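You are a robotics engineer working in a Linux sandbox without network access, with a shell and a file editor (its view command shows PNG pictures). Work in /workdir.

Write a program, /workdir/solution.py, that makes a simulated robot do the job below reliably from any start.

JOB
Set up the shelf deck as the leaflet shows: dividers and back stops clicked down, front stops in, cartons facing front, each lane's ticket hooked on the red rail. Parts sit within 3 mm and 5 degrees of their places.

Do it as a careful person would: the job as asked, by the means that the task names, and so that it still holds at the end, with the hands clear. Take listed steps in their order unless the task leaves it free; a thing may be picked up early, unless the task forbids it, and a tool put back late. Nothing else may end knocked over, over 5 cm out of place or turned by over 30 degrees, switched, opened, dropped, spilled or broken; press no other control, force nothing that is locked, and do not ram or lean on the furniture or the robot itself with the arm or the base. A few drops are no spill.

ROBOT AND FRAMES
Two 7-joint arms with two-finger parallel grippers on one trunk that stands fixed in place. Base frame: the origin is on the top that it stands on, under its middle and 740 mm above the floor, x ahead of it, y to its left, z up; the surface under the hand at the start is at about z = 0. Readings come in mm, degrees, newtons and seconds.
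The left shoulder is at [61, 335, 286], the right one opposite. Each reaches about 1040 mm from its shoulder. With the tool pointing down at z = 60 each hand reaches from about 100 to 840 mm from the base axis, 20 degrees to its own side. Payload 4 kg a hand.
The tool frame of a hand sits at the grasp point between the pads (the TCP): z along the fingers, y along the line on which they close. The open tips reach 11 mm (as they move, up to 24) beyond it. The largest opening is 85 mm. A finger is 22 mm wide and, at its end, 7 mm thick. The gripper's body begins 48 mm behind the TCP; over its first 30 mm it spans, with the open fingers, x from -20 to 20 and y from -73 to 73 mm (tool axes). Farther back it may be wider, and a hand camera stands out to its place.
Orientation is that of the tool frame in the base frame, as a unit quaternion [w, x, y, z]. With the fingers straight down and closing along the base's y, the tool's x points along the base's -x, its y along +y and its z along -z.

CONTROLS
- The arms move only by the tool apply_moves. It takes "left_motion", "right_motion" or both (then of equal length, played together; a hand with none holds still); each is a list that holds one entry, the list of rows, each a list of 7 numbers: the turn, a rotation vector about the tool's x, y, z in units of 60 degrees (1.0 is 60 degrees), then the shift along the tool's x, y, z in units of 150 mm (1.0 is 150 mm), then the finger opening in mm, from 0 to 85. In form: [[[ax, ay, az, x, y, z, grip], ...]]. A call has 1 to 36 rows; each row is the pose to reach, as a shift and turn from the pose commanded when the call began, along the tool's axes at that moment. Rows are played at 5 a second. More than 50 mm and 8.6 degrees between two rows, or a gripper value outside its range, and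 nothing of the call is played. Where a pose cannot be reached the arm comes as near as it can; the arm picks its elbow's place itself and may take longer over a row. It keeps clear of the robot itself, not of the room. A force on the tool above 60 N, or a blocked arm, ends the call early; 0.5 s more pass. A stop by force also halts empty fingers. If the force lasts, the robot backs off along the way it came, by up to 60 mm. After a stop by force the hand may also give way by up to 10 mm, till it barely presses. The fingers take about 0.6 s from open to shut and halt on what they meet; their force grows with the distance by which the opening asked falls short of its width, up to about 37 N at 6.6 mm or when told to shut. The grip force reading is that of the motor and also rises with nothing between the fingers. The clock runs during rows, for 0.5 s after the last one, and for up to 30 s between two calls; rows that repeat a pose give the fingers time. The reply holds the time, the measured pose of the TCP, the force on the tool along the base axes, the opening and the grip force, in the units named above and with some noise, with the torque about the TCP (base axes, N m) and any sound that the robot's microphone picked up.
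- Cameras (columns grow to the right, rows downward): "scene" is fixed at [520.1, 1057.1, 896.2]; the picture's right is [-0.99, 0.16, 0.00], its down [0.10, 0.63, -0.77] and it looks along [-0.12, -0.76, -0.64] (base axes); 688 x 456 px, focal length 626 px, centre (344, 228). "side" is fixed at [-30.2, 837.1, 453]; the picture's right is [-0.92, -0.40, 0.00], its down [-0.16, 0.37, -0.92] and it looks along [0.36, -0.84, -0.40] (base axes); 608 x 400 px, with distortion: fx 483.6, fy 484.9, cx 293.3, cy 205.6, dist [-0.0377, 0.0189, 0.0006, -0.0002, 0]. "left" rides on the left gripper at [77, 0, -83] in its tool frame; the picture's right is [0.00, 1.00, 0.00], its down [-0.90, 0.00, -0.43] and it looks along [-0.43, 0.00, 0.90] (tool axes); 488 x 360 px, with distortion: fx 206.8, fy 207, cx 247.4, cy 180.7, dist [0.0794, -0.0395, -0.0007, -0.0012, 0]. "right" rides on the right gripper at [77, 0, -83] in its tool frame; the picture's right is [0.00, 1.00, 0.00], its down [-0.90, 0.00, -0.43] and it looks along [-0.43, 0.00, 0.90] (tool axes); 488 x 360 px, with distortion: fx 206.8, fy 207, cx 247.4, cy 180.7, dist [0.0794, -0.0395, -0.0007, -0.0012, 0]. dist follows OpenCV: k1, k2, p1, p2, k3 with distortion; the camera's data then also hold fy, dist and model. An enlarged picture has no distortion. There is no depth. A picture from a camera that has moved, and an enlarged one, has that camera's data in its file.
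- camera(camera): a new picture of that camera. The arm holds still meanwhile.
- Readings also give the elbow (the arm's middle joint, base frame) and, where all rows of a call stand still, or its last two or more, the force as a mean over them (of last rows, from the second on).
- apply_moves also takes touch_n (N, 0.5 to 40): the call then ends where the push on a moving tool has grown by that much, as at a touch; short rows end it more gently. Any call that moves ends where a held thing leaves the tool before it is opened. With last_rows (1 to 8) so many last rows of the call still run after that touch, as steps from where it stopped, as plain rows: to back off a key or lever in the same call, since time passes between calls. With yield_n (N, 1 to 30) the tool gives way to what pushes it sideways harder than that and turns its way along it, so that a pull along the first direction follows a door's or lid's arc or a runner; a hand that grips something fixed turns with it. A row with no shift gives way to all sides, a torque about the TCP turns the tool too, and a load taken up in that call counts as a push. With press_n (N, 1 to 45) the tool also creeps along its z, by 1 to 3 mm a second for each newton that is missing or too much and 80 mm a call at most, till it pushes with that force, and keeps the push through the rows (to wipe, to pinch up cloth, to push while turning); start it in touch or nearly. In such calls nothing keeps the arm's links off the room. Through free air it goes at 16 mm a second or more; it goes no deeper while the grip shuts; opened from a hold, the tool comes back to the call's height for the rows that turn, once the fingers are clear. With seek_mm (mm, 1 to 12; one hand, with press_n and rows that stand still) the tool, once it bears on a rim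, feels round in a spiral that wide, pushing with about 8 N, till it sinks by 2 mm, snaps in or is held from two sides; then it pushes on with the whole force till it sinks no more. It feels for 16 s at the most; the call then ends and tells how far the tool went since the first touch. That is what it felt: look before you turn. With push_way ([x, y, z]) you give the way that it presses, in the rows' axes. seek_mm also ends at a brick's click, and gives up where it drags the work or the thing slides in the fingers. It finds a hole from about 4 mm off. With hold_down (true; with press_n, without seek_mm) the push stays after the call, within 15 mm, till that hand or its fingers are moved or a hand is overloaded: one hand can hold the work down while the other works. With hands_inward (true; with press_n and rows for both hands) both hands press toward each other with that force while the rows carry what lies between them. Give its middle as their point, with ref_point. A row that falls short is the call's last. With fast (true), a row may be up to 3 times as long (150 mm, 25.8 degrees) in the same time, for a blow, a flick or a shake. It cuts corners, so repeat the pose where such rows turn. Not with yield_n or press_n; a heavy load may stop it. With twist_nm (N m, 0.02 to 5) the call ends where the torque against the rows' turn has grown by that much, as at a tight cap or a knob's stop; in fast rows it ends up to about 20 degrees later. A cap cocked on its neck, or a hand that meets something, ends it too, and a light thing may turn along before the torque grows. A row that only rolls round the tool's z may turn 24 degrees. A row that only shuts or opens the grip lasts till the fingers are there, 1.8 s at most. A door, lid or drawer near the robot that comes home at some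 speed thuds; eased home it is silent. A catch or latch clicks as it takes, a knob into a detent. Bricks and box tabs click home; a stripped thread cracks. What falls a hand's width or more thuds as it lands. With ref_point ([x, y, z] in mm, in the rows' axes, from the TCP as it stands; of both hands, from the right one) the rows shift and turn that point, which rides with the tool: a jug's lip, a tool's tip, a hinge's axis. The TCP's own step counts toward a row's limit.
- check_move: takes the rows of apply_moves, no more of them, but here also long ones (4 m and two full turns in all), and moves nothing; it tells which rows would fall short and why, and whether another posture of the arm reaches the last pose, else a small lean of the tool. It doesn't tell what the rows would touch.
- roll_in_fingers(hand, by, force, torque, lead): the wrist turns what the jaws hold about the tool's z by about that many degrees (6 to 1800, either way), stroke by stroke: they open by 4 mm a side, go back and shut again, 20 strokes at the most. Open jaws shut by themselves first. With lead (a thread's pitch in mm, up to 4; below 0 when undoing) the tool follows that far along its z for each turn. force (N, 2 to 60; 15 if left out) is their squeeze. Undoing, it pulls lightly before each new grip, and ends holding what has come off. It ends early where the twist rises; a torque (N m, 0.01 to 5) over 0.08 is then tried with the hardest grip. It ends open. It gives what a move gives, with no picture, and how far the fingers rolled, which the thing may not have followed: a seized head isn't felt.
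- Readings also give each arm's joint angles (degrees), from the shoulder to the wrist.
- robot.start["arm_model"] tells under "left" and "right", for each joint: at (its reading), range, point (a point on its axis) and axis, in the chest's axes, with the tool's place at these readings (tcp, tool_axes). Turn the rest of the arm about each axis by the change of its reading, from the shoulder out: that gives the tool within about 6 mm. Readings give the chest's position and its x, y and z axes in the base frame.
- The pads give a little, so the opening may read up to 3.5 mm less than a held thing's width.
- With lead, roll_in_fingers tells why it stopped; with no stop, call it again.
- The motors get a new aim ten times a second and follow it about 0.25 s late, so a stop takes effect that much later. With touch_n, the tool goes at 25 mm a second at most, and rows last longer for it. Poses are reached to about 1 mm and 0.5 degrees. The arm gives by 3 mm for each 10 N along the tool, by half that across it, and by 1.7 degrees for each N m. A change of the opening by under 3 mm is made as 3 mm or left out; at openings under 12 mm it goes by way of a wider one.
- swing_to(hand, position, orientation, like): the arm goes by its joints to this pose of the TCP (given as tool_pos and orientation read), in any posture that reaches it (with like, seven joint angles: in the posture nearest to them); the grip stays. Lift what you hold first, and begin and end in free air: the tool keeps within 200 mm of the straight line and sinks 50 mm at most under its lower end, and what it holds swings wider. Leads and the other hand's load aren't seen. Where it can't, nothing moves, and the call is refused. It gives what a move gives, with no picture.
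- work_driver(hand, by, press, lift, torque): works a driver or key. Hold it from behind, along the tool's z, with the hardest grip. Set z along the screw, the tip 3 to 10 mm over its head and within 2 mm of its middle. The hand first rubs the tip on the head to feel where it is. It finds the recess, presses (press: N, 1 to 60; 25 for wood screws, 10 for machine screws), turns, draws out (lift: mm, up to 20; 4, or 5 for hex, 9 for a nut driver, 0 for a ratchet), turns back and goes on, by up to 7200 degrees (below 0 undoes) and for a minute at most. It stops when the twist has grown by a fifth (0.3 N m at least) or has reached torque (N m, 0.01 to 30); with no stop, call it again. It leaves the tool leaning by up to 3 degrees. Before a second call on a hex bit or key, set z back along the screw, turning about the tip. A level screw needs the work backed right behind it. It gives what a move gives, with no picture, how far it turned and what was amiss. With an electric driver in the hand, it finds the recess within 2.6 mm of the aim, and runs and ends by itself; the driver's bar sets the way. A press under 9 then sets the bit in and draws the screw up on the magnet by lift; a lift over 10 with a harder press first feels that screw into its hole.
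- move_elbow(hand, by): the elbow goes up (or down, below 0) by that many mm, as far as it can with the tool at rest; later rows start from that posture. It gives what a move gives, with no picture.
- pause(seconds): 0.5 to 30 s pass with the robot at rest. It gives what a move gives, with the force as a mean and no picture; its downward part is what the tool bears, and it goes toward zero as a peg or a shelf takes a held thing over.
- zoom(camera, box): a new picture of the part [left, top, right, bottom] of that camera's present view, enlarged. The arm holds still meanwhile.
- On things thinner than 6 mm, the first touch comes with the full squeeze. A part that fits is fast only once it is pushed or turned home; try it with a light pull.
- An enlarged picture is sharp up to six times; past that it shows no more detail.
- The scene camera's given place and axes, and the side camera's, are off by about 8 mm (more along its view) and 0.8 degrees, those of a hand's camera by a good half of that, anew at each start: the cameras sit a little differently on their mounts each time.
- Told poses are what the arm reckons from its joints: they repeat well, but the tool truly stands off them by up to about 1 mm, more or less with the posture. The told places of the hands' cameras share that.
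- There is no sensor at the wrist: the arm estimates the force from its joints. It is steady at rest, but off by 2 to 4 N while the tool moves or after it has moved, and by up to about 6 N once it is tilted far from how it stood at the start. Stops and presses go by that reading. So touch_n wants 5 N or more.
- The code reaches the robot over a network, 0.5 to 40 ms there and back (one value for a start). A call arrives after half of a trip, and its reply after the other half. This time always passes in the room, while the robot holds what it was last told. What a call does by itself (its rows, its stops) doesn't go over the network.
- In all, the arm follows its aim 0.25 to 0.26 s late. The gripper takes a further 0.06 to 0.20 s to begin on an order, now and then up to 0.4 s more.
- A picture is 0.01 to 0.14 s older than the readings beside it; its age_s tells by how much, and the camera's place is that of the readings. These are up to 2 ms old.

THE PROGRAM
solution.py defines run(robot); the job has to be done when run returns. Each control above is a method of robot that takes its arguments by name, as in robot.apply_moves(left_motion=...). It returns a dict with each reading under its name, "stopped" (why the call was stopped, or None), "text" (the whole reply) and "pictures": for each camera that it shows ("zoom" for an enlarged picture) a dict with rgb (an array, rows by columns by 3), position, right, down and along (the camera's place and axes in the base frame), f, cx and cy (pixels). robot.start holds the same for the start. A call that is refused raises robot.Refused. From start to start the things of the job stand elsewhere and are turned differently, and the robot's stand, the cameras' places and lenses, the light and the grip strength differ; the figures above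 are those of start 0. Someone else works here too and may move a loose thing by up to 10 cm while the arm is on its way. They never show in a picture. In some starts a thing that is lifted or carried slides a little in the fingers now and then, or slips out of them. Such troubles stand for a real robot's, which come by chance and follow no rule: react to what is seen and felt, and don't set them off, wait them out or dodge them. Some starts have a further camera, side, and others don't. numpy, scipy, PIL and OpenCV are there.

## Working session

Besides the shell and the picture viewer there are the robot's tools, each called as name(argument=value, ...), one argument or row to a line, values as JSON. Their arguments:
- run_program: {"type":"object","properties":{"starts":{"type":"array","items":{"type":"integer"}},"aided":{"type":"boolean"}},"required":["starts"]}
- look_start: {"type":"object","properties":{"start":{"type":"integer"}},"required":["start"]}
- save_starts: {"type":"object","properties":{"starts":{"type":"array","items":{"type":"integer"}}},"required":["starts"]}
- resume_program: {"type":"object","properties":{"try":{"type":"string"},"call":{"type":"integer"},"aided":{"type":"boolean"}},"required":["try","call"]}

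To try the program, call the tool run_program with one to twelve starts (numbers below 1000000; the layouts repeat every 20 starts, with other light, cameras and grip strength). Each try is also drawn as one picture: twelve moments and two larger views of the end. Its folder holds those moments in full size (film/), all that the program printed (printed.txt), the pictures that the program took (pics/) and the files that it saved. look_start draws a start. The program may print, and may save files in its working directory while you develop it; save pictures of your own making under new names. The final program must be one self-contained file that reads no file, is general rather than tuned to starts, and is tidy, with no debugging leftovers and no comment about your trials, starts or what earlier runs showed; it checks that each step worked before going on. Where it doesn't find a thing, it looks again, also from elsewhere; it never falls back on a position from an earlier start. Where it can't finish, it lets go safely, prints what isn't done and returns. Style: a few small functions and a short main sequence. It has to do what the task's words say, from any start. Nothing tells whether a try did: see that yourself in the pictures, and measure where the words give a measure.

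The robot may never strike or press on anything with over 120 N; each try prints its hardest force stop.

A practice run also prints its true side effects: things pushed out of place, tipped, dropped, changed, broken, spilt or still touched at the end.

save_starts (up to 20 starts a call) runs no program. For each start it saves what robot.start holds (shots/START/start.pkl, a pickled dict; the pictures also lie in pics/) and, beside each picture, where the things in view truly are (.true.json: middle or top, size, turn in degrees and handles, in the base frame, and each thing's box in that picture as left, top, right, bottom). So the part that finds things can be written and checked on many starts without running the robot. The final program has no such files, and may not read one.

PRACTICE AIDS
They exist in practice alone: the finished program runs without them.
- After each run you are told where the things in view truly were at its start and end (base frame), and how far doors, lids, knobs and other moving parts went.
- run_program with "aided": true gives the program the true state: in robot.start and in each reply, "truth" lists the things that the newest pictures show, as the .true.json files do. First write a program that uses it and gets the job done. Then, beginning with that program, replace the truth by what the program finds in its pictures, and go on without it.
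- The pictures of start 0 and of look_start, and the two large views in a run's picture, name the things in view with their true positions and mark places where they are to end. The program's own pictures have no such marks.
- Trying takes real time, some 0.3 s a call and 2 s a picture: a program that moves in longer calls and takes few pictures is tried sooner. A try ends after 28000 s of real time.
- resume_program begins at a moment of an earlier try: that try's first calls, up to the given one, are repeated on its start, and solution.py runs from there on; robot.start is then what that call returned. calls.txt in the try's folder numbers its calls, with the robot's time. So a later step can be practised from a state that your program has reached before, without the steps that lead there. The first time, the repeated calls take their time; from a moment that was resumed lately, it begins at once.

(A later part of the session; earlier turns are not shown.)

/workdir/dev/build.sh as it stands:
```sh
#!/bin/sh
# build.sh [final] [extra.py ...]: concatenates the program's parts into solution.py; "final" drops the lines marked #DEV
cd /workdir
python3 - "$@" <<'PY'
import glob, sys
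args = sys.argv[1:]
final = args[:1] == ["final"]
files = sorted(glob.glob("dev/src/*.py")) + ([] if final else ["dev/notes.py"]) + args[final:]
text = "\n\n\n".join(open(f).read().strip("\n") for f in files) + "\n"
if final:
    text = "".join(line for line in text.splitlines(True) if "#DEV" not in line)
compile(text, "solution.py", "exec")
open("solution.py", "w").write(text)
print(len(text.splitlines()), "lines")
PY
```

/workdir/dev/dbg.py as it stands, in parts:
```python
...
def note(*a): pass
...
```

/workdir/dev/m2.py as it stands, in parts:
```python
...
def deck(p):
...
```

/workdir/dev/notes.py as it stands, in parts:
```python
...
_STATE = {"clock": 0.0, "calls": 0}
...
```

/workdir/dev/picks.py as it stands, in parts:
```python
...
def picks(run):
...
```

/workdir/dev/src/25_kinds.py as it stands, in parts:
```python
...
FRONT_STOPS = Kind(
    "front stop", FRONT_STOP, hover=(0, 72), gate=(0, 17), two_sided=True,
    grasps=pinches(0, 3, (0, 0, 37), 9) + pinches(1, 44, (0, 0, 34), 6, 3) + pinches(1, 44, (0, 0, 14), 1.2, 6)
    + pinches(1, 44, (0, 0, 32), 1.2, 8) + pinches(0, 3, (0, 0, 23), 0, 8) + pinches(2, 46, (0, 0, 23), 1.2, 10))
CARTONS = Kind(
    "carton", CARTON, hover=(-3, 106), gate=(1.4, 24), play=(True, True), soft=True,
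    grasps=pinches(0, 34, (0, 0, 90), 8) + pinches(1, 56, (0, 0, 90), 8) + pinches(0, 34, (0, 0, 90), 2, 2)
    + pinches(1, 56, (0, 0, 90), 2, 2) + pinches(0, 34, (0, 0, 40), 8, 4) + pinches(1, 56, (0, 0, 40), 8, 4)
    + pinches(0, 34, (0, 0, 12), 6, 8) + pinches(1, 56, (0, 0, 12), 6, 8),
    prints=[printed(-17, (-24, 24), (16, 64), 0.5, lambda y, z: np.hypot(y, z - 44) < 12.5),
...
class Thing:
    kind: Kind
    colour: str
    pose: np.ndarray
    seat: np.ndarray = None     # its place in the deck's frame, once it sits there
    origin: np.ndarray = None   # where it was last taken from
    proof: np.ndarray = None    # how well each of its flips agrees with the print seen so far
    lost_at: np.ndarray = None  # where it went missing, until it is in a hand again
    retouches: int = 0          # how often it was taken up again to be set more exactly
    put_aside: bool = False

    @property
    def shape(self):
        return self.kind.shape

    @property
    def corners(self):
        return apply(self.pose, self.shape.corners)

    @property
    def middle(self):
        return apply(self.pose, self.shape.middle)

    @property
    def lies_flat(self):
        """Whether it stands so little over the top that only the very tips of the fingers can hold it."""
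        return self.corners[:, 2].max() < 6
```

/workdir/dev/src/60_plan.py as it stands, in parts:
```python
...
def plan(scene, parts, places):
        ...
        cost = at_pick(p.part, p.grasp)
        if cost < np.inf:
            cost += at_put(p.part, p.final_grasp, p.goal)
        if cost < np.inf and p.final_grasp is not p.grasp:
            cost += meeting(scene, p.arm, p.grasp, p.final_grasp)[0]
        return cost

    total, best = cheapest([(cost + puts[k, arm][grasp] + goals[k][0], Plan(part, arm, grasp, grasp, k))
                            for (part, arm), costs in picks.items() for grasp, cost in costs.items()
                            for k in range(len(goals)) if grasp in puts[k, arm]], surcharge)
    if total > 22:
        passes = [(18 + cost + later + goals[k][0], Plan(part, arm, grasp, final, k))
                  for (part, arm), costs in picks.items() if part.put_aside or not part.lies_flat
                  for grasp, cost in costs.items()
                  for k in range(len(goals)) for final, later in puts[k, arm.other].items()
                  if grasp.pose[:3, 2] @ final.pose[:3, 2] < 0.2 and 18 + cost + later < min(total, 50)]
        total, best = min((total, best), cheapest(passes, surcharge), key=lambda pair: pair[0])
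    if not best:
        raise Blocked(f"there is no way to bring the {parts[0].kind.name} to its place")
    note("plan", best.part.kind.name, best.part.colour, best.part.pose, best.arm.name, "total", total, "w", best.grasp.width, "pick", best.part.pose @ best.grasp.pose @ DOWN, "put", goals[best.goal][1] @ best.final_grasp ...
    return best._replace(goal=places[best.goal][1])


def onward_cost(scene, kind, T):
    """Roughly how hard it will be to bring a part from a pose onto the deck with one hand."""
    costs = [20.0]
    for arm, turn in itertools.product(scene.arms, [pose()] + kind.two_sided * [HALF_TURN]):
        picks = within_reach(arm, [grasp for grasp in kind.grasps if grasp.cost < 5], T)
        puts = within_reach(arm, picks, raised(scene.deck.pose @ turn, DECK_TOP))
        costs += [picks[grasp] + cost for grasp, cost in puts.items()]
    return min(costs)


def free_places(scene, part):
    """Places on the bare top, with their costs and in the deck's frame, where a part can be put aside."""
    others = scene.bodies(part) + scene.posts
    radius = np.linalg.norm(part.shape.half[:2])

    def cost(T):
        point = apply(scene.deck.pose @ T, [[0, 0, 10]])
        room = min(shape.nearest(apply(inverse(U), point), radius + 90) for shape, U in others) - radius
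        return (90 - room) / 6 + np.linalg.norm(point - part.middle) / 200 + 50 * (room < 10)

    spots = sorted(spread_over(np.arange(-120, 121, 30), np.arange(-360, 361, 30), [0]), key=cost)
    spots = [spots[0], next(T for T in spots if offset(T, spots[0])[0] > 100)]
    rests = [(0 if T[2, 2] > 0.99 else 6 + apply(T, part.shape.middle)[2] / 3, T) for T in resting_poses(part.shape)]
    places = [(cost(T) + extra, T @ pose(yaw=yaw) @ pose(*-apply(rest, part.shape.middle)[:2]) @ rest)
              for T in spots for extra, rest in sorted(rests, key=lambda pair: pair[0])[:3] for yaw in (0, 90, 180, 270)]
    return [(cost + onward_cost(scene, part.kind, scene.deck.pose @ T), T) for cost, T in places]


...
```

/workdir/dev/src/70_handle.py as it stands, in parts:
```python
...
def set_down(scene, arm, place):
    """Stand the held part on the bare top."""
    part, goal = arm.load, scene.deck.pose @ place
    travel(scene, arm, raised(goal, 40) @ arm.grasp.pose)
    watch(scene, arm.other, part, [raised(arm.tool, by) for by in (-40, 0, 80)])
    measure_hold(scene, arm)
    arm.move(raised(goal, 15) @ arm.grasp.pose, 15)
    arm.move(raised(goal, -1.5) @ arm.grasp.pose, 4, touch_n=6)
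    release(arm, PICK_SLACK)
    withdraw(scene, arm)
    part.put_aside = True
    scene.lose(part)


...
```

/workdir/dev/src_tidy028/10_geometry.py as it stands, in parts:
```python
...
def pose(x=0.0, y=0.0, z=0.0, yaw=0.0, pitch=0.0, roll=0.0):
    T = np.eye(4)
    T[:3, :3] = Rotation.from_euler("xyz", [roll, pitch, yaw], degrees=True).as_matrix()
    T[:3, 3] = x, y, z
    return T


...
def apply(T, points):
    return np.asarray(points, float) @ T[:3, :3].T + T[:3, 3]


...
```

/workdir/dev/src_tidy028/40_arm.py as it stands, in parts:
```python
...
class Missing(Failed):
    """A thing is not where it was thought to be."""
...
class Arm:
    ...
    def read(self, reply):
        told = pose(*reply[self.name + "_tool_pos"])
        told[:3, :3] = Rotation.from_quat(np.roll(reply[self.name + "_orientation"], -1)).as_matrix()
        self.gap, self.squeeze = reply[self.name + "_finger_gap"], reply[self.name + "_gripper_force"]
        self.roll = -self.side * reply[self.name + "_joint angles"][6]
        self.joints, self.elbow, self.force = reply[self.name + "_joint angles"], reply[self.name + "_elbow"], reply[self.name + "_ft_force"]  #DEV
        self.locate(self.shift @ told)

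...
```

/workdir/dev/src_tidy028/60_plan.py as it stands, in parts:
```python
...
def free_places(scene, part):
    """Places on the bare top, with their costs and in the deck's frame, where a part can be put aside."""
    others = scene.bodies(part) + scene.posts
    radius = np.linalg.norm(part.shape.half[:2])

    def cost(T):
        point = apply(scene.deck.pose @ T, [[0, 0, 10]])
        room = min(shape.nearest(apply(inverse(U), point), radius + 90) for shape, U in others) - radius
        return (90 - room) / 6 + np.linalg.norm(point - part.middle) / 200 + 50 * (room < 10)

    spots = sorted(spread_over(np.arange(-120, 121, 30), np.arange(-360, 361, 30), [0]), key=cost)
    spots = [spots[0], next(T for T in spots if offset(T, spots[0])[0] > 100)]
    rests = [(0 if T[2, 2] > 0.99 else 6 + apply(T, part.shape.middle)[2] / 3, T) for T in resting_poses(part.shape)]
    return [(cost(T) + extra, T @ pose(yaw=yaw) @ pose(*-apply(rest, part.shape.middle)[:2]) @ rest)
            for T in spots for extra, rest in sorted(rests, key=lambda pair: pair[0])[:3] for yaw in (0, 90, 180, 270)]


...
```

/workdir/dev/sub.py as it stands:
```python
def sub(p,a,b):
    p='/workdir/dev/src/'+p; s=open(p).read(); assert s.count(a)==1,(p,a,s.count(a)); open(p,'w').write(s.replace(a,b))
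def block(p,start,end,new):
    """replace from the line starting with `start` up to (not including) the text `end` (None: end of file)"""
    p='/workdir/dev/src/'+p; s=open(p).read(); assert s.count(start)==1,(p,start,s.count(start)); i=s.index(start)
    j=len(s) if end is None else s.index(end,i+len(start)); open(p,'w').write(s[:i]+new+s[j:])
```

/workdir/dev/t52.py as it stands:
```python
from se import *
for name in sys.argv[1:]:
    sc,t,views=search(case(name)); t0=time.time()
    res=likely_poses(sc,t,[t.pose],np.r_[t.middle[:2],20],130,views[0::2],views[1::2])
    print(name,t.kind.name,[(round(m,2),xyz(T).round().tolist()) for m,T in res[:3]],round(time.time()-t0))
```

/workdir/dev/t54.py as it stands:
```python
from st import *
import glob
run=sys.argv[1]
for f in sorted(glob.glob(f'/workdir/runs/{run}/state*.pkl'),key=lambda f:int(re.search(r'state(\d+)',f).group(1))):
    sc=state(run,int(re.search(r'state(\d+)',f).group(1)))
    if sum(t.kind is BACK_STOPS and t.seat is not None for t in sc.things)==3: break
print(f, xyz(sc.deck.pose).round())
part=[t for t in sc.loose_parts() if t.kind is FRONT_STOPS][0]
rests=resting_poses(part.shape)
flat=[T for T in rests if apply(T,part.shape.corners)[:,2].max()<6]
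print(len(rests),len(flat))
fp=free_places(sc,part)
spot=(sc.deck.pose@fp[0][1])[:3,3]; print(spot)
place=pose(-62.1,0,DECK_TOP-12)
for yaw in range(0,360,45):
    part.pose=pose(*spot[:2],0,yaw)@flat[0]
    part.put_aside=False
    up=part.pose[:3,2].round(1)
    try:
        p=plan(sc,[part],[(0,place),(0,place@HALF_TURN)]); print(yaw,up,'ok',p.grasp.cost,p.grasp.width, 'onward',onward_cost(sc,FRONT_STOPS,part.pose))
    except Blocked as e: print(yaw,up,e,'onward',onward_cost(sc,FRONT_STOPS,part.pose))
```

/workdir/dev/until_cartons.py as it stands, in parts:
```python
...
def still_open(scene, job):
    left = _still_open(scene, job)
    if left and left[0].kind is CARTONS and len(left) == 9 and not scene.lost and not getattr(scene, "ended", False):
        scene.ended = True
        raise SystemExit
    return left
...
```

```bash
cd /workdir/dev; cat sub.py; python3 - <<'E'
from sub import *
sub('60_plan.py','''                  for (part, arm), costs in picks.items() if part.put_aside or not part.lies_flat
                  for grasp, cost in costs.items()
''','''                  for (part, arm), costs in picks.items() for grasp, cost in costs.items()
''')
block('60_plan.py','def onward_cost','def free_places','')
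sub('60_plan.py','''    places = [(cost(T) + extra, T @ pose(yaw=yaw) @ pose(*-apply(rest, part.shape.middle)[:2]) @ rest)
              for T in spots for extra, rest in sorted(rests, key=lambda pair: pair[0])[:3] for yaw in (0, 90, 180, 270)]
    return [(cost + onward_cost(scene, part.kind, scene.deck.pose @ T), T) for cost, T in places]
''','''    return [(cost(T) + extra, T @ pose(yaw=yaw) @ pose(*-apply(rest, part.shape.middle)[:2]) @ rest)
            for T in spots for extra, rest in sorted(rests, key=lambda pair: pair[0])[:3] for yaw in (0, 90, 180, 270)]
''')
sub('25_kinds.py','    put_aside: bool = False\n','')
sub('70_handle.py','    part.put_aside = True\n','')
E
diff src_tidy028/60_plan.py src/60_plan.py; cd ..; sh dev/build.sh; python3 dev/lint.py; cd dev; sed -i 's/, *.onward.,onward_cost(sc,FRONT_STOPS,part.pose)//g' t54.py; python3 t54.py 028_start62 | cut -c1-260
```

```text
def sub(p,a,b):
    p='/workdir/dev/src/'+p; s=open(p).read(); assert s.count(a)==1,(p,a,s.count(a)); open(p,'w').write(s.replace(a,b))
def block(p,start,end,new):
    """replace from the line starting with `start` up to (not including) the text `end` (None: end of file)"""
    p='/workdir/dev/src/'+p; s=open(p).read(); assert s.count(start)==1,(p,start,s.count(start)); i=s.index(start)
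    j=len(s) if end is None else s.index(end,i+len(start)); open(p,'w').write(s[:i]+new+s[j:])
134c134
<     gaps = (gap_between(part.shape, shift @ part.pose, others, 35) for shift in shifts[1:])
---
>     gaps = (gap_between(part.shape, raised(shift @ part.pose, 2), others, 35) for shift in shifts[1:])
2086 lines
undefined: [] unused: []
unused members: [] ['lanes']
long lines: [2035, 2037, 2076, 2077, 2083, 2084]
/workdir/runs/028_start62/state655.pkl [353.  70.   0.   0.   0.   0.]
2 2
[269.87 310.32   1.09]
front stop None [270 310 1.0 0.0 90 -0.0] right total 29 w 44 pick [284 310 22 180 0.0 0.0] put [291 70 74 90 -0.0 0.0] HANDOVER crowd 2.0 1.1 0 [1. 0. 0.] ok 6 44
front stop None [270 310 1.0 0.0 90 -45] right total 30 w 44 pick [280 320 22 -135 0.0 0.0] put [291 70 74 90 -0.0 0.0] HANDOVER crowd 2.0 1.1 45 [0.7 0.7 0. ] ok 6 44
front stop None [270 310 1.0 0.0 90 -90] right total 30 w 44 pick [270 324 22 -90 0.0 0.0] put [291 70 74 90 -0.0 0.0] HANDOVER crowd 2.0 1.1 90 [0. 1. 0.] ok 6 44
front stop None [270 310 1.0 0.0 90 -135] right total 29 w 44 pick [260 320 22 135 -0.0 0.0] put [291 70 74 90 -0.0 0.0] HANDOVER crowd 2.0 1.1 135 [-0.7  0.7  0. ] ok 6 44
front stop None [270 310 1.0 0.0 90 -180] right total 28 w 44 pick [256 310 22 180 -0.0 0.0] put [291 70 74 90 -0.0 0.0] HANDOVER crowd 2.0 1.1 180 [-1.  0.  0.] ok 6 44
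front stop None [270 310 1.0 0.0 90 135] right total 28 w 44 pick [260 300 22 -135 -0.0 0.0] put [291 70 74 90 -0.0 0.0] HANDOVER crowd 2.0 1.1 225 [-0.7 -0.7  0. ] ok 6 44
front stop None [270 310 1.0 0.0 90 90] right total 28 w 44 pick [270 296 22 -90 -0.0 0.0] put [291 70 74 90 -0.0 0.0] HANDOVER crowd 2.0 1.1 270 [-0. -1.  0.] ok 6 44
front stop None [270 310 1.0 0.0 90 45] right total 28 w 44 pick [280 300 22 -45 -0.0 0.0] put [291 70 74 90 -0.0 0.0] HANDOVER crowd 2.0 1.1 315 [ 0.7 -0.7  0. ] ok 6 44
```

```bash
cd /workdir; cat dev/src/35_search.py dev/src/20_shapes.py; cat dev/se.py
```

```text
# ---------------------------------------------------------------- guessing where a shape is

ON_TOP = (5, 5, 0, 0, 0, 5)


def carve(views, images, low, size, step):
    """For a grid of points, the sum of one map from each view at the pixels that show them."""
    volume = np.zeros((size[2], size[1], size[0]), np.float32)
    for view, image in zip(views, images):
        K = np.array([[view.f, 0, view.centre[0]], [0, view.f, view.centre[1]], [0, 0, 1]])
        P = K @ (inverse(view.camera) @ pose(*low))[:3] * [step, step, step, 1]
        for k, layer in enumerate(volume):
            H = np.c_[P[:, :2], P[:, 3] + k * P[:, 2]]
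            layer += cv2.warpPerspective(image, H, tuple(size[:2]), flags=cv2.WARP_INVERSE_MAP | cv2.INTER_LINEAR)
    return volume.T


def colour_volume(views, colour, *grid):
    """For a grid of points, the share of the views that show a colour there."""
    seen = carve(views, [view.free for view in views], *grid)
    return carve(views, [view.likeness(colour) * view.free for view in views], *grid) / np.maximum(seen, 2.5)


def colour_guesses(shape, colour, views, area, rests, known, step=4.0):
    """The poses at which a shape fills a patch of a colour best. Rests are its ways of lying on the top."""
    inside, outside = shape.probes
    rim = np.ceil(np.linalg.norm(outside - inside[0], axis=1).max() / step).astype(int) + 1
    low = np.array([area[0], area[2], 0]) - step * np.array([rim, rim, 0])
    top = max(apply(rest, outside)[:, 2].max() for rest in rests)
    size = np.array([area[1] - area[0] + 2 * rim * step, area[3] - area[2] + 2 * rim * step, top + 2 * step]) / step
    volume = colour_volume(views, colour, low, size.astype(int), step)
    poses, scores = [], []
    for rest in rests:
        layer = round(apply(rest, inside[0])[2] / step)
        cells = np.argwhere(volume[rim:-rim, rim:-rim, layer] > 0.4) + rim
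        cells = np.c_[cells, np.full(len(cells), layer)]
        for other, T in known:
            cells = cells[other.distance(apply(inverse(T), low + step * cells)) > 0]
        for yaw in range(0, 360, 4) if len(cells) else ():
            T = pose(yaw=yaw) @ rest
            T[:2, 3] -= apply(T, inside[0])[:2]
            shares = []
            for probes in (inside, outside):
                x, y, z = np.rint(apply(T, probes) / step).astype(int).T
                shares.append(volume[cells[:, :1] + x[z >= 0], cells[:, 1:2] + y[z >= 0], z[z >= 0]].mean(1))
            score = shares[0] - 0.7 * shares[1]
            for k in score.argsort()[-150:]:
                poses.append(T + np.outer([*(low + step * cells[k])[:2], 0, 0], [0, 0, 0, 1]))
                scores.append(score[k])
    return np.reshape(poses, (-1, 4, 4)), np.array(scores)


def best_views(shape, T, views, count):
    points = apply(T, shape.probes[0])

    def merit(view):
        return view.lookup(view.free, points).mean() ** 2 * view.f / np.linalg.norm(view.camera[:3, 3] - points[0])

    return sorted(views, key=merit, reverse=True)[:count]


def edge_guesses(shape, views, area, rests, yaws, step):
    """Poses all over an area, with how well the edges in the views bear them out."""
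    xs, ys = np.arange(*area[:2], step), np.arange(*area[2:], step)
    poses = np.vstack([spread_over(xs, ys, yaws, rest) for rest in rests])
    return poses, np.mean([edge_scores(shape, poses, view, step) for view in views], axis=0)


def candidates(shape, poses, scores, views, count, known=(), sigma=ON_TOP, reach=4):
    """Of many guesses, the one that fits best at each of the likeliest places, with its merit; the best come first."""
    middles, scores, found = poses[:, :3] @ [*shape.middle, 1], scores.copy(), []
    while len(found) < count and len(scores) and scores.max() > 0.15:
        distances = np.linalg.norm(middles - middles[scores.argmax()], axis=1)
        near = np.flatnonzero(distances < 22)
        near = near[scores[near].argsort()[-1500:]]
        close = best_views(shape, poses[near[-1]], views, 5)
        edges = np.mean([edge_scores(shape, poses[near], view, reach) for view in close[:4]], axis=0)
        k = near[(scores[near] * edges ** 2).argmax()]
        T, quality = fit(shape, poses[k], close, sigma, reach, known, pose(*middles[k]))
        found.append((quality * np.sqrt(max(scores[k], 0)), T))
        scores[distances < 16] = 0
    return sorted(found, key=lambda f: -f[0])


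def clearance(points, known):
    return np.min([PADDED.get(shape, shape).distance(apply(inverse(T), points)) for shape, T in known], axis=0)


def edges_in_space(views, known, low, size, step):
    """Grid cells off the known bodies in which the views' edges meet, with the edges' direction and weight there."""
    cells = np.argwhere(carve(views, [view.contours[0] for view in views], low, size, step) > 1.5)
    points, planes = low + step * cells, np.zeros((len(cells), 3, 3))
    for view in views:
        strength, angle = (view.lookup(image, points) for image in view.contours)
        q, across = apply(inverse(view.camera), points), np.c_[np.cos(angle), np.sin(angle)]
        normals = np.c_[across, -(across * q[:, :2]).sum(1) / q[:, 2]] @ view.camera[:3, :3].T
        planes += np.einsum("n,ni,nj->nij", np.sqrt(strength) / (normals ** 2).sum(1), normals, normals)
    values, vectors = np.linalg.eigh(planes)
    weights = np.clip(values.sum(1) - 2, 0, None) ** 2 * np.exp(-values[:, 0] / 0.008)
    use = np.flatnonzero(weights > 0.1)
    use = use[clearance(points[use], known) > 1.5]
    return cells[use], vectors[use, :, 0], weights[use]


def tumbled_guesses(shape, views, known, point, radius, step, count=80000):
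    """Poses of any tilt near a point that lay one of a shape's edges along an edge in space; the likeliest of them."""
    low = np.array([point[0] - radius, point[1] - radius, 1])
    size = (np.array([2 * radius, 2 * radius, 180]) / step).astype(int)
    cells, directions, weights = edges_in_space(views, known, low, size, step)
    if not len(cells):
        return np.zeros((0, 4, 4))
    volume = np.zeros(size + 2, np.float32)
    volume[tuple(cells.T + 1)] = np.minimum(weights, 3)
    volume = ndimage.gaussian_filter(ndimage.maximum_filter(volume, 2), 1)
    random = np.random.default_rng(0)
    k, j = random.choice(len(cells), count, p=weights / weights.sum()), random.choice(len(shape.points), count)

    def frames(x):
        y = np.cross(x, random.normal(size=x.shape))
        y /= np.linalg.norm(y, axis=1, keepdims=True)
        return np.stack([x, y, np.cross(x, y)], 1)

    poses, signs = np.tile(np.eye(4), (count, 1, 1)), random.choice([-1, 1], (count, 1))
    poses[:, :3, :3] = frames(signs * directions[k]).transpose(0, 2, 1) @ frames(shape.tangents[j])
    poses[:, :3, 3] = low + step * cells[k] - np.einsum("nij,nj->ni", poses[:, :3, :3], shape.points[j])
    poses = poses[(poses[:, 2, :3] @ shape.corners.T).min(1) + poses[:, 2, 3] > -6]
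    outline = random.choice(shape.points, 60) @ poses[:, :3, :3].transpose(0, 2, 1) + poses[:, None, :3, 3]
    scores = volume[tuple(np.rint((outline - low) / step + 1).astype(int).clip(0, size + 1).T)].mean(0)
    return poses[scores.argsort()[-3000:]]


def sharpen(shape, poses, views, count):
    """Shake many guesses into line with the edges in the views, and return some of the best that differ."""
    random, middle = np.random.default_rng(0), pose(*shape.middle)
    for tolerance in (5, 4, 3, 2, 2):
        scores = np.mean([edge_scores(shape, poses, view, tolerance, 60) for view in views], axis=0)
        outline, best = shape.points[::len(shape.points) // 12], []
        outlines = outline @ poses[:, :3, :3].transpose(0, 2, 1) + poses[:, None, :3, 3]
        while len(best) < 2 * count * tolerance and scores.max() > 0:
            best.append(poses[scores.argmax()])
            scores[np.linalg.norm(outlines - outlines[scores.argmax()], axis=2).mean(1) < 6] = 0
        shakes = random.normal(0, 0.4 * tolerance, (80, 6)) * np.repeat([1, 60 / np.linalg.norm(shape.half)], 3)
        shakes = np.array([middle @ twist(v) @ inverse(middle) for v in shakes] + [np.eye(4)])
        poses = (np.reshape(best, (-1, 1, 4, 4)) @ shakes).reshape(-1, 4, 4)
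    return best[:count]


def print_match(thing, T, views, others):
    """How well the white labels on a thing at a pose show in the views: below 0 where they should and don't."""
    total = 0.0
    for (points, normal, marked, contrast), view in itertools.product(thing.kind.prints, views):
        points = apply(T, points)
        ray = view.camera[:3, 3] - points.mean(0)
        facing = T[:3, :3] @ normal @ ray / np.linalg.norm(ray)
        seen = view.shows(points, others) if facing > 0.2 else np.zeros(len(points), bool)
        if min((seen & marked).sum(), (seen & ~marked).sum()) > 30:
            fading = np.subtract(COLOURS["grey"][0], COLOURS[thing.colour][0])[1:]
            pale = view.lookup(view.log, points) @ TINTS @ np.r_[0.6, fading / (fading @ fading)]
            step = pale[seen & marked].mean() - pale[seen & ~marked].mean()
            total += facing * seen.mean() * (min(step / contrast, step / 2.2 / (pale[seen].std() + 0.01)) - 0.3)
    return total

# ---------------------------------------------------------------- the things of the job
# Every part's frame has x toward the shelf's back, y to the left and z up from its underside.

DECK_TOP = 34.0
LANES = (64.0, 0.0, -64.0)
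DIVIDER_LINES = (96.0, 32.0, -32.0, -96.0)

DECK = Shape(
    [box(-83.2, 86.8, -112, 112, 0, DECK_TOP), box(-85.9, -83.2, -112, 112, 0, DECK_TOP + 12)]
    + [box(x - 3.8, x + 3.8, y - 2.8, y + 2.8, DECK_TOP, DECK_TOP + 7.6) for x in (-69, 69) for y in DIVIDER_LINES]
    + [box(24.4, 39.6, y - 3.6, y + 3.6, DECK_TOP, DECK_TOP + 7.6) for y in LANES],
    [hole(-62.1, y, DECK_TOP, 1.9, 22.5) for y in LANES])
DIVIDER = Shape(
    [plate([(77, 1), (77, 43), (72.5, 53.3), (62, 58)], 1, -1.5, 1.5)]
    + [box(x - 8, x + 8, -7, 7, 0, 9) for x in (-69, 69)], step=2.0)
BACK_STOP = Shape(
    [plate([(14, 0), (21, 16), (21, 68), (15, 74)], 0, -20, -16), box(-16, 22, -14, 14, 0, 9)],
    [hole(0, 0, 9, 8.6, 4.65), hole(0, 0, 0, 8.6, 4.65)[::-1]], step=2.0)
FRONT_STOP = Shape([plate([(22, 0), (22, 42), (18, 46)], 0, -1.5, 1.5)], step=1.5)
CARTON = Shape([box(-17, 17, -28, 28, 0, 100)], bevel=0.33)
TICKET = Shape([box(-4.5, -2.2, -24, 24, 0, 22), box(-4.5, 4.3, -24, 24, 22, 38), box(2, 4.3, -24, 24, 11, 22)],
               [apply(pose(-4.55, pitch=-90), hole(15.2, 0, 0, 12.6, 21.4))], step=2.0)
SLOT_RACK = Shape([box(-22, 22, -115, 115, 0, 16)], [hole(0, y, 16, 1.9, 23) for y in (-78, 0, 78)], step=5.0)
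HOOK_RACK = Shape([box(-20, 20, -115, 115, 0, 12), box(-1, 1, -115, 115, 12, 42)], step=5.0)
LEAFLET_FACE = pose(pitch=30.2)
LEAFLET = Shape(
    [apply(LEAFLET_FACE, box(0, 2, -213, 213, 0, 305))],
    [apply(LEAFLET_FACE @ pose(pitch=-90), hole(141, 0, 0, *half)) for half in ((133, 68), (44.3, 203))], step=10.0)

# Print can look like the edges of parts, so these bodies count as larger when parts are looked for.
PADDED = {LEAFLET: Shape([apply(LEAFLET_FACE, box(-7, 250, -213, 213, -10, 305))], step=50.0),
          CARTON: Shape([box(-20.5, 20.5, -31.5, 31.5, -3.5, 103.5)], step=50.0)}

COLUMN = Shape([drum(54, 0, 330)], step=20.0)
TRUNK = Shape([drum(50, 0, 120)], step=20.0)

# Brightness, red against blue and green against both; and the mean and spread of each colour in these terms.
TINTS = np.float32([[1 / 3, 1, -0.5], [1 / 3, 0, 1], [1 / 3, -1, -0.5]])
COLOURS = {"pink": [(0.1, 0.3, -0.22), (0.5, 0.13, 0.08)], "green": [(0.0, 0.08, 0.29), (0.5, 0.11, 0.1)],
           "blue": [(0.0, -0.45, 0.01), (0.5, 0.16, 0.07)], "grey": [(0.05, 0.1, 0.01), (0.4, 0.032, 0.035)],
           "black": [(-0.85, 0.09, 0.0), (0.38, 0.09, 0.06)], "wood": [(0.0, 0.68, 0.06), (0.5, 0.17, 0.08)]}


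def tip_reach(gap):
    """How far the finger tips stand beyond the TCP."""
    return np.sqrt(57.5 ** 2 - (gap / 2 - 5.5) ** 2) - 33.3


@functools.lru_cache(maxsize=None)
def hand_shape(gap, whole=True):
    """The gripper in the tool frame; the whole hand also has its camera and the wrist."""
    y, tip = gap / 2, tip_reach(gap)
    out, back = np.interp(gap, [0, 50, 85], [57, 62, 63]), np.interp(gap, [0, 85], [-65, -90])

    def link(half_x, outline):
        return [np.array([[x, s * u, z] for u, z in outline for x in (-half_x, half_x)]) for s in (-1, 1)]

    return Shape(
        link(11, [(y, tip), (y + 7, tip), (y + 8, tip - 38), (y, tip - 38)])
        + link(8, [(y + 7, tip - 14), (y + 15, tip - 36), (y + 32, tip - 49), (y + 2, tip - 50)])
        + link(19.5, [(y + 2, tip - 44), (y + 8, tip - 39), (y + 14, tip - 44), (19, -78), (7, -78)])
        + link(14, [(y + 22, tip - 46), (y + 31, tip - 48), (out + 7, back), (out + 5, back - 8), (30, -90)])
        + [box(-20, 20, -30, 30, -78, -48), box(-23, 23, -38, 38, -100, -78), drum(42, -150, -100)]
        + whole * [drum(48, -330, -150), box(60, 101, -16, 16, -117, -81), box(-62, 75, -21, 21, -124, -83),
                   box(20, 83, -47, 47, -170, -139)], step=7.0)
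"""offline work on stashed searches"""
from st import *
def search(path):
    d=pickle.load(open(path,'rb')); s=int(re.search(r'start(\d+)',path).group(1))
    sc=Scene(NS(start=pickle.load(open(f'/workdir/shots/{s%20}/start.pkl','rb'))))
    for n,c,T,seat in d['things']: sc.add(KINDS[n],T,c).seat=seat
    sc.deck=sc.things[0]; views=[]
    for v in d['views']:
        w=View.__new__(View); w.f,w.centre=v['f'],v['centre']; w.rgb=cv2.imdecode(v['png'],1); w.valid=cv2.imdecode(v['valid'],0)
        w.log=cv2.GaussianBlur(np.log(w.rgb.astype(np.float32)+15),(0,0),0.8); w.arm=NS(mount=np.eye(4)); w.shift=np.eye(4); w.told=v['camera']; w.edge_maps={}
        w.hands=[(hand_shape(round(g),whole=bool(k)),T) for k,(g,T) in enumerate(zip(v['gaps'],v['tools']))]; views.append(w)
    n,c,T=d['thing']; return sc,Thing(KINDS[n],c,T),views
def case(name):
    r,s,c=name.split('/') if name.count('/')==2 else ['017']+name.split('/')
    fs=sorted(glob.glob(f'/workdir/runs/{r}_start{s}/search*.pkl'),key=lambda f:int(re.search(r'search(\d+)',f).group(1)))
    return next(f for f in fs if int(re.search(r'search(\d+)',f).group(1))>=int(c))
def crop(view,point,radius,items=(),size=244):
    u,v=view.project(point); r=radius*view.scale(point); k=size/(2*r)
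    im=cv2.warpAffine((255*(view.rgb/255.)**0.75).astype(np.uint8),np.array([[k,0,size/2-k*u],[0,k,size/2-k*v]]),(size,size),flags=cv2.INTER_CUBIC)
    for shape,T in items:
        ok=shape.seen_from(apply(inverse(T),view.camera[:3,3]))
        for a,b in np.rint((view.project(apply(T,shape.points[ok]))-[u,v])*k+size/2).astype(int):
            if 0<=a<size and 0<=b<size: im[b,a]=(255,255,0)
    return im
def label(im,t): cv2.putText(im,t,(2,12),0,0.42,(255,255,255),1); return im
def sheet(ims,cols,path='/workdir/view/a.png'):
    ims=list(ims); ims+=[0*ims[0]]*(-len(ims)%cols)
    cv2.imwrite(path,np.vstack([np.hstack(ims[k:k+cols]) for k in range(0,len(ims),cols)])[...,::-1])
if __name__=='__main__':
    ims=[]
    for name in sys.argv[1:]:
        sc,t,views=search(case(name)); z=views[1::2]
        ims+=[label(cv2.resize((255*(v.rgb/255.)**0.75).astype(np.uint8),(406,300)),name+' '+t.kind.name+' '+str(t.colour)) for v in (z[0],z[len(z)//2])]
    sheet(ims,4)
```

```bash
cd /workdir/dev; nproc; ls ../runs/029_start69/search* ../runs/030_start67/search* ../runs/032_start61/search* 2>/dev/null | sed 's/.*runs\///' | tr '\n' ' '; grep -h -E "^ *[0-9]* *(FOUND AGAIN|sighting)|FOUND AGAIN" ../runs/029_start69/log.txt | cut -c1-140 | head -30
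```

```text
2
029_start69/search1031.pkl 029_start69/search1073.pkl 029_start69/search1093.pkl 029_start69/search1127.pkl 029_start69/search1183.pkl 029_start69/search1203.pkl 029_start69/search1259.pkl 029_start69/search1288.pkl 029_start69/search1313.pkl 029_start69/search1344.pkl 029_start69/search1373.pkl 029_start69/search1411.pkl 029_start69/search1458.pkl 029_start69/search1462.pkl 029_start69/search1507.pkl 029_start69/search1554.pkl 029_start69/search1588.pkl 029_start69/search1619.pkl 029_start69/search1671.pkl 029_start69/search1708.pkl 029_start69/search1737.pkl 029_start69/search1766.pkl 029_start69/search1795.pkl 029_start69/search1815.pkl 029_start69/search1840.pkl 029_start69/search1871.pkl 029_start69/search1900.pkl 029_start69/search1947.pkl 029_start69/search1967.pkl 029_start69/search1997.pkl 029_start69/search2068.pkl 029_start69/search2088.pkl 029_start69/search2144.pkl 029_start69/search2173.pkl 029_start69/search2220.pkl 029_start69/search2249.pkl 029_start69/search2269.pkl 029_start69/search2289.pkl 029_start69/search2323.pkl 029_start69/search2354.pkl 029_start69/search2383.pkl 029_start69/search2439.pkl 029_start69/search2473.pkl 029_start69/search2524.pkl 029_start69/search2551.pkl 029_start69/search2598.pkl 029_start69/search2645.pkl 029_start69/search2674.pkl 029_start69/search2730.pkl 029_start69/search2762.pkl 029_start69/search2796.pkl 029_start69/search2821.pkl 029_start69/search2846.pkl 029_start69/search2875.pkl 029_start69/search2914.pkl 029_start69/search2939.pkl 029_start69/search2943.pkl 029_start69/search3012.pkl 029_start69/search3057.pkl 029_start69/search3102.pkl 029_start69/search3131.pkl 029_start69/search3183.pkl 029_start69/search3214.pkl 029_start69/search3272.pkl 029_start69/search3345.pkl 029_start69/search3370.pkl 029_start69/search3399.pkl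 029_start69/search3444.pkl 029_start69/search3473.pkl 029_start69/search3502.pkl 029_start69/search3531.pkl 029_start69/search3560.pkl 029_start69/search3589.pkl 029_start69/search3618.pkl 029_start69/search3647.pkl 029_start69/search3676.pkl 029_start69/search3705.pkl 029_start69/search3734.pkl 029_start69/search3763.pkl 029_start69/search597.pkl 029_start69/search628.pkl 029_start69/search648.pkl 029_start69/search677.pkl 029_start69/search698.pkl 029_start69/search727.pkl 029_start69/search747.pkl 029_start69/search767.pkl 029_start69/search787.pkl 029_start69/search807.pkl 029_start69/search859.pkl 029_start69/search915.pkl 029_start69/search935.pkl 029_start69/search969.pkl 029_start69/search998.pkl 030_start67/search1032.pkl 030_start67/search1066.pkl 030_start67/search1093.pkl 030_start67/search1127.pkl 030_start67/search1216.pkl 030_start67/search1247.pkl 030_start67/search1301.pkl 030_start67/search1344.pkl 030_start67/search1375.pkl 030_start67/search1429.pkl 030_start67/search1454.pkl 030_start67/search1485.pkl 030_start67/search1528.pkl 030_start67/search1564.pkl 030_start67/search1595.pkl 030_start67/search1649.pkl 030_start67/search1674.pkl 030_start67/search1705.pkl 030_start67/search1759.pkl 030_start67/search1784.pkl 030_start67/search1815.pkl 030_start67/search1844.pkl 030_start67/search1898.pkl 030_start67/search1923.pkl 030_start67/search1954.pkl 030_start67/search1997.pkl 030_start67/search2033.pkl 030_start67/search2064.pkl 030_start67/search2118.pkl 030_start67/search2143.pkl 030_start67/search2174.pkl 030_start67/search2228.pkl 030_start67/search2253.pkl 030_start67/search2298.pkl 030_start67/search2335.pkl 030_start67/search2364.pkl 030_start67/search2393.pkl 030_start67/search2422.pkl 030_start67/search2447.pkl 030_start67/search2476.pkl 030_start67/search2505.pkl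 030_start67/search2555.pkl 030_start67/search2575.pkl 030_start67/search2604.pkl 030_start67/search2653.pkl 030_start67/search2698.pkl 030_start67/search2734.pkl 030_start67/search2765.pkl 030_start67/search2808.pkl 030_start67/search2864.pkl 030_start67/search2884.pkl 030_start67/search2949.pkl 030_start67/search2980.pkl 030_start67/search3000.pkl 030_start67/search3034.pkl 030_start67/search3065.pkl 030_start67/search3108.pkl 030_start67/search3145.pkl 030_start67/search3179.pkl 030_start67/search3222.pkl 030_start67/search3256.pkl 030_start67/search3310.pkl 030_start67/search3353.pkl 030_start67/search3391.pkl 030_start67/search3420.pkl 030_start67/search3450.pkl 030_start67/search3479.pkl 030_start67/search3504.pkl 030_start67/search3560.pkl 030_start67/search3585.pkl 030_start67/search3614.pkl 030_start67/search3634.pkl 030_start67/search3655.pkl 030_start67/search3698.pkl 030_start67/search3732.pkl 030_start67/search769.pkl 030_start67/search798.pkl 030_start67/search829.pkl 030_start67/search874.pkl 030_start67/search903.pkl 030_start67/search938.pkl 030_start67/search992.pkl 032_start61/search1011.pkl 032_start61/search1040.pkl 032_start61/search1085.pkl 032_start61/search1119.pkl 032_start61/search814.pkl 032_start61/search848.pkl 032_start61/search886.pkl 032_start61/search915.pkl 032_start61/search944.pkl 032_start61/search973.pkl 1942 c1093 1602.8 FOUND AGAIN front stop [584.2 138.0 50.3 -134.8 -1.29 -177.3] 0.30
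2812 c1554 2232.7 FOUND AGAIN front stop [600.4 104.2 29.2 -128.3 2.68 95.1] 0.34
3017 c1671 2397.7 FOUND AGAIN front stop [558.5 127.8 51.2 177.6 -8.6 168.0] 0.38
3861 c2068 2983.2 FOUND AGAIN front stop [573.4 144.8 2.79 -4.1 -87.7 -88.6] 0.31
4026 c2144 3097.2 FOUND AGAIN front stop [581.1 156.8 -3.0 164.9 17.2 -18.9] 0.38
4466 c2354 3416.3 FOUND AGAIN front stop [573.3 143.4 2.39 -6.3 -87.0 -86.4] 0.33
4625 c2439 3526.6 FOUND AGAIN front stop [568.3 151.5 34.7 151.2 47.7 157.3] 0.57
4792 c2524 3660.9 FOUND AGAIN front stop [569.4 148.7 31.1 158.3 31.1 100.6] 0.67
5154 c2730 3917.7 FOUND AGAIN front stop [556.7 147.7 50.7 177.4 -4.8 -179.8] 0.42
5847 c3057 4424.9 FOUND AGAIN front stop [563.6 1.46 26.1 -88.7 4.4 -92.5] 0.25
5973 c3131 4525.8 FOUND AGAIN carton [265.0 309.6 0.00 90.0 0.00 0.00] 0.79
6450 c3399 4896.6 FOUND AGAIN front stop [400.3 27.1 43.7 -122.7 88.7 -34.7] 0.43
6581 c3473 4996.6 FOUND AGAIN carton [293.5 429.3 0.00 90.3 0.00 0.00] 0.82
6718 c3531 5086.3 FOUND AGAIN front stop [400.4 27.1 43.9 -143.0 88.7 -54.8] 0.44
6864 c3589 5176.8 FOUND AGAIN front stop [400.3 27.1 43.5 -108.7 88.5 -20.8] 0.43
7004 c3647 5267.8 FOUND AGAIN front stop [400.3 27.1 43.7 -120.2 88.4 -32.3] 0.43
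7138 c3705 5359.1 FOUND AGAIN front stop [400.4 27.1 43.7 -125.2 88.8 -37.3] 0.43
7266 c3763 5451.1 FOUND AGAIN front stop [400.3 27.0 44.0 -134.6 88.8 -46.7] 0.41
```

```bash
cd /workdir/dev; (python3 t52.py 029/69/1073 029/69/1554 029/69/1671 029/69/2439 029/69/2524 029/69/3399 > /tmp/a.txt 2>&1 &) ; python3 t52.py 030/67/829 030/67/798 029/69/597 029/69/628 032/61/814 032/61/848 2>&1 | grep -v likely | cut -c1-250; sleep 20; grep -v likely /tmp/a.txt | cut -c1-250; grep -h -E "FOUND AGAIN|DROPPED|TROUBLE" ../runs/030_start67/log.txt | cut -c1-140 | head -8
```

```text
030/67/829 front stop [(np.float64(0.15), [458.0, -18.0, 27.0, 10.0, -1.0, -90.0])] 34
030/67/798 front stop [(0.0, [452.0, -68.0, 52.0, 0.0, 0.0, 179.0])] 33
029/69/597 front stop [(np.float64(0.34), [267.0, -16.0, 17.0, 180.0, -14.0, 90.0]), (0.0, [393.0, -19.0, 243.0, -89.0, -47.0, -1.0]), (0.0, [472.0, 20.0, 2.0, -3.0, -1.0, -0.0])] 34
029/69/628 front stop [(np.float64(0.27), [270.0, 21.0, 31.0, -0.0, 24.0, 91.0]), (np.float64(0.11), [263.0, 66.0, 6.0, 180.0, -2.0, 1.0]), (np.float64(0.1), [252.0, -2.0, 31.0, -2.0, -24.0, -96.0])] 36
032/61/814 front stop [(np.float64(0.63), [408.0, -295.0, 3.0, -171.0, -89.0, 162.0]), (np.float64(0.32), [316.0, -371.0, 25.0, 2.0, 0.0, -90.0]), (np.float64(0.26), [293.0, -351.0, 0.0, -138.0, 89.0, 132.0])] 35
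032/61/848 front stop [(np.float64(0.65), [408.0, -295.0, 2.0, -149.0, -90.0, 139.0]), (np.float64(0.21), [399.0, -338.0, 3.0, -67.0, 88.0, 122.0])] 33
029/69/1073 front stop [(np.float64(0.18), [451.0, -24.0, 28.0, 1.0, 15.0, -119.0]), (0.0, [393.0, -19.0, 243.0, -89.0, -47.0, -1.0]), (0.0, [570.0, -4.0, 99.0, 5.0, 70.0, -173.0])] 32
029/69/1554 front stop [(0.0, [587.0, 134.0, 4.0, -132.0, -3.0, 9.0]), (0.0, [584.0, 171.0, 5.0, 133.0, -0.0, 0.0]), (0.0, [569.0, 153.0, 33.0, -4.0, 27.0, 17.0])] 31
029/69/1671 front stop [(np.float64(0.4), [557.0, 108.0, 50.0, -3.0, 8.0, 175.0]), (0.0, [600.0, 104.0, 28.0, -129.0, 2.0, 94.0]), (0.0, [567.0, 153.0, 4.0, -10.0, -0.0, 0.0])] 33
029/69/2439 front stop [(0.0, [576.0, 189.0, 5.0, 176.0, -88.0, -88.0]), (0.0, [586.0, 124.0, 4.0, -99.0, -1.0, 2.0]), (0.0, [586.0, 151.0, 5.0, -19.0, 1.0, 1.0])] 34
029/69/2524 front stop [(0.0, [603.0, 152.0, 5.0, -28.0, -46.0, 21.0]), (0.0, [582.0, 117.0, 4.0, 63.0, 1.0, -1.0]), (0.0, [573.0, 174.0, 3.0, 176.0, -0.0, 1.0])] 34
029/69/3399 front stop [(np.float64(0.43), [400.0, 27.0, 44.0, -123.0, 89.0, -35.0]), (np.float64(0.07), [402.0, -41.0, 5.0, -91.0, 2.0, 0.0])] 33
 978 c747 1071.2 TROUBLE a front stop is not where it was
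1154 c829 1182.3 FOUND AGAIN front stop [451.1 19.2 61.8 177.3 0.18 180.0] 0.37
1209 c849 1230.8 TROUBLE there is no way to bring the front stop to its place
1300 c903 1289.5 FOUND AGAIN carton [380.4 408.8 0.00 -0.67 0.00 0.00] 0.88
1322 c907 1311.0 TROUBLE a front stop is not where it was
1486 c992 1423.3 FOUND AGAIN front stop [563.1 46.9 49.6 98.4 -3.8 -177.3] 0.36
1536 c1012 1469.6 TROUBLE there is no way to bring the front stop to its place
1621 c1066 1526.6 FOUND AGAIN carton [232.5 531.0 0.00 89.5 0.00 0.00] 0.76
```

```bash
cd /workdir/dev; cat notes.py | head -80; cat ev.py
```

```text
import time as _time, pickle as _pickle, warnings as _warnings
_warnings.filterwarnings('ignore', 'Gimbal')
_T0 = _time.time()
_STATE = {"clock": 0.0, "calls": 0}


def xyz(T):
    return np.r_[T[:3, 3], Rotation.from_matrix(T[:3, :3]).as_euler("xyz", degrees=True)[::-1]]


def note(*items):
    def show(v):
        if isinstance(v, np.ndarray) and v.shape == (4, 4):
            v = xyz(v)
        if isinstance(v, (np.ndarray, tuple, list)):
            return "[" + " ".join(show(a) for a in v) + "]"
        return "%.2f" % v if isinstance(v, (float, np.floating)) and abs(v) < 3 else "%.1f" % v if isinstance(v, (float, np.floating)) else str(v)
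    with open("log.txt", "a") as f:
        f.write("%4d c%-3d %5.1f " % (_time.time() - _T0, _STATE["calls"], _STATE["clock"]) + " ".join(show(v) for v in items).replace("\n", " | ") + "\n")


def shot(name, views, items):
    ims = []
    for view in views:
        im = np.ascontiguousarray((255 * (view.rgb / 255.) ** 0.8).astype(np.uint8))
        for shape, T in items:
            ok = shape.seen_from(apply(inverse(T), view.camera[:3, 3]))
            for u, v in np.rint(view.project(apply(T, shape.points[ok]))).astype(int):
                if 0 <= u < im.shape[1] and 0 <= v < im.shape[0]:
                    im[v, u] = (255, 255, 0) if shape is not DECK else (255, 0, 255)
        ims.append(cv2.resize(im, (488, 360)))
    cv2.imwrite("s%03d_%s.jpg" % (_STATE["calls"], name.replace(" ", "")), np.hstack(ims)[..., ::-1], [cv2.IMWRITE_JPEG_QUALITY, 92])


class Counted:
    """Counts the calls to the robot."""

    def __init__(self, robot):
        self.robot, self.start, self.Refused = robot, robot.start, robot.Refused

    def __getattr__(self, name):
        def call(**arguments):
            _STATE["calls"] += 1
            reply = getattr(self.robot, name)(**arguments)
            _STATE["clock"] = reply.get("clock", _STATE["clock"])
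            if reply.get("heard"):
                note("   heard", reply["heard"])
            if reply.get("stopped") and "as much as was asked" not in reply["stopped"]:
                note("   STOPPED", reply["stopped"][:300])
            if name == "check_move" and "fall short" in reply["text"]:
                note("   check:", reply["text"][:260])
            return reply
        return call


def keep(scene):
    """Saves what a resumed run needs."""
    state = dict(mounts=[a.mount for a in scene.arms], lens=[a.lens for a in scene.arms], eyes=[a.eye for a in scene.arms], shoulders=[a.shoulder for a in scene.arms],
                 shifts=[a.shift for a in scene.arms], things=[(t.kind.name, t.colour, t.pose, t.seat) for t in scene.things], lanes=getattr(scene, "lanes", None))
    _pickle.dump(state, open("state%03d.pkl" % _STATE["calls"], "wb"))


def stash(scene, thing, views):
    """Saves a search for offline work."""
    data = dict(thing=(thing.kind.name, thing.colour, thing.pose), things=[(t.kind.name, t.colour, t.pose, t.seat) for t in scene.things],
                views=[dict(f=v.f, centre=v.centre, png=cv2.imencode(".png", v.rgb)[1], valid=cv2.imencode(".png", v.valid)[1], camera=v.camera,
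                            tools=[T for _, T in v.hands], gaps=[v.arm.gap, v.arm.other.gap]) for v in views])
    _pickle.dump(data, open("search%03d.pkl" % _STATE["calls"], "wb"))
"""ev.py RUNPREFIX...: one line per step that had any trouble"""
import sys, glob, re
num=lambda s:[float(v) for v in re.findall(r'-?\d+\.?\d*',s)]
SHORT={'is not where it was':'MISS','finds no way':'NOWAY','does not get there':'NOGET','was held up':'HELDUP','there is no way':'BLOCKED','does not go in':'NOTIN','does not click':'NOCLICK','not in sight':'UNSEEN','off its place':'OFF','awkwardly':'AWKWARD','cannot meet':'NOMEET'}
for d in [d for a in sys.argv[1:] for d in sorted(glob.glob(f'/workdir/runs/{a}'+'*'*('_' not in a)))]:
    steps=[]; cur=[]; name=''; insp=[]
    for l in open(d+'/log.txt').read().splitlines():
        m=re.match(r'\s*\d+ (c\d+)\s+[\d.]+ (.*)',l)
        if not m: continue
        c,b=m.group(1),m.group(2).strip(); w=b.split()[0]; v=num(b)
        if w=='plan':
            name=re.match(r'plan (.*?) \[',b).group(1).replace(' None','').replace(' grey','').replace(' black','')
            cur.append('%s%s%.0f%s'%(c+':' if not cur else '',re.search('left|right',b).group(0)[0].upper(),num(b.split('total')[1])[0],'H'*('HANDOVER' in b)))
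        elif w in('DROPPED','SLIPPED'): cur.append('%s(%.0f,%.0f,%.0f)'%(w[:4],*v[:3]))
        elif w=='FOUND': cur.append('%s:found(%.0f,%.0f,%.0f p%.0f r%.0f)'%(c,*v[:3],*v[4:6]))
        elif w=='ASIDE': cur.append('ASIDE-'+b.split()[1])
        elif w=='SOUGHT': cur.append('seek')
        elif w=='STOPPED' and 'it sank' not in b and 'held thing left' not in b: cur.append(c+':STOP['+b[8:70]+']')
        elif w=='TROUBLE':
            k=next((s for k,s in SHORT.items() if k in b),b)
            if 'deck' in b: k+='-deck'
            if not(k=='MISS' and cur and cur[-1][:4] in('DROP','SLIP')): cur.append(k)
        elif w=='seen' and v[0]<.5: cur.append('seen%.2f'%v[0])
        elif w=='grip' and (v[1]<3 or v[0]<1.5): cur.append('empty')
        elif w=='MOVED' and (max(map(abs,v[1:3]))>2 or abs(v[3])>.6): cur.append('deck(%.0f,%.0f,%.1f)'%tuple(v[1:4]))
        elif w=='FAILED': steps.append((name,cur+['**FAILED**'])); cur=[]
        elif w=='inspect': name='inspect'
        elif w=='sits' and name=='inspect': insp.append('%.1f'%v[7]+'?'*(v[0]<.6))
        elif w=='sits' and v[0]>=.35 and v[7]<2.16 and v[8]<3.6: steps.append((name,cur+['ok'])); cur=[]
        elif w=='sits': cur.append('sits(%.2f %.1f %.1f)'%(v[0],v[7],v[8]))
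    if cur: steps.append((name,cur+['**END**']))
    print('==',d.split('/')[-1],'inspect',*insp)
    for n,s in steps:
        if len([e for e in s if e!='seek'])>2 or s[-1]!='ok': print(' ',n+':',' '.join(s))
```

```bash
cd /workdir/dev; cat > drop_fs.py <<'E'
# practice only: lets one front stop fall on purpose, and ends the try once the front stops are in or it takes too long
_DROP = {"armed": False, "count": 0, "limit": 10 ** 9, "rng": None}
_pick, _play, _carry_on = pick, Arm.play, carry_on


def pick(scene, arm, part, grasp, onward=None):
    _pick(scene, arm, part, grasp, onward)
    if _DROP["rng"] is None:
        _DROP["rng"] = np.random.default_rng(int(abs(scene.deck.pose[0, 3]) * 1e4))
        _DROP["which"] = int(_DROP["rng"].integers(1, 4))
    _DROP["count"] += part.kind is FRONT_STOPS
    _DROP["armed"] = part.kind is FRONT_STOPS and _DROP["count"] == _DROP["which"]


def _dropping(self, poses, **options):
    if self.load and _DROP["armed"] and len(poses) > 4:
        _DROP["armed"], rng = False, _DROP["rng"]
        k = int(rng.integers(2, 7) if rng.random() < 0.5 else rng.integers(2, max(3, 0.8 * len(poses))))
        rows = poses[:k + 2][:35]
        motion = self.motion(rows)
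        self.grip = max(13, self.grasp.width + 6)
        for row in motion[self.name + "_motion"][0][k - 1:]:
            row[6] = float(self.grip)
        self.read(self.robot.apply_moves(**motion))
        fallen, self.load = self.load, None
        note("DROPPED", fallen.kind.name, fallen.pose)
        _DROP["limit"] = _STATE["calls"] + 700
        raise Missing(fallen)
    return _play(self, poses, **options)


def carry_on(scene, job):
    left = still_open(scene, job)
    if _STATE["calls"] > _DROP["limit"] or left and left[0].kind is CARTONS and not scene.lost:
        note("ENDED", len(left))
        raise SystemExit
    return _carry_on(scene, job)


Arm.play = _dropping
_run2 = run


def run(robot):
    try:
        _run2(robot)
    except SystemExit:
        pass
E
cd ..; sh dev/build.sh dev/drop_fs.py
```

```text
2136 lines
```

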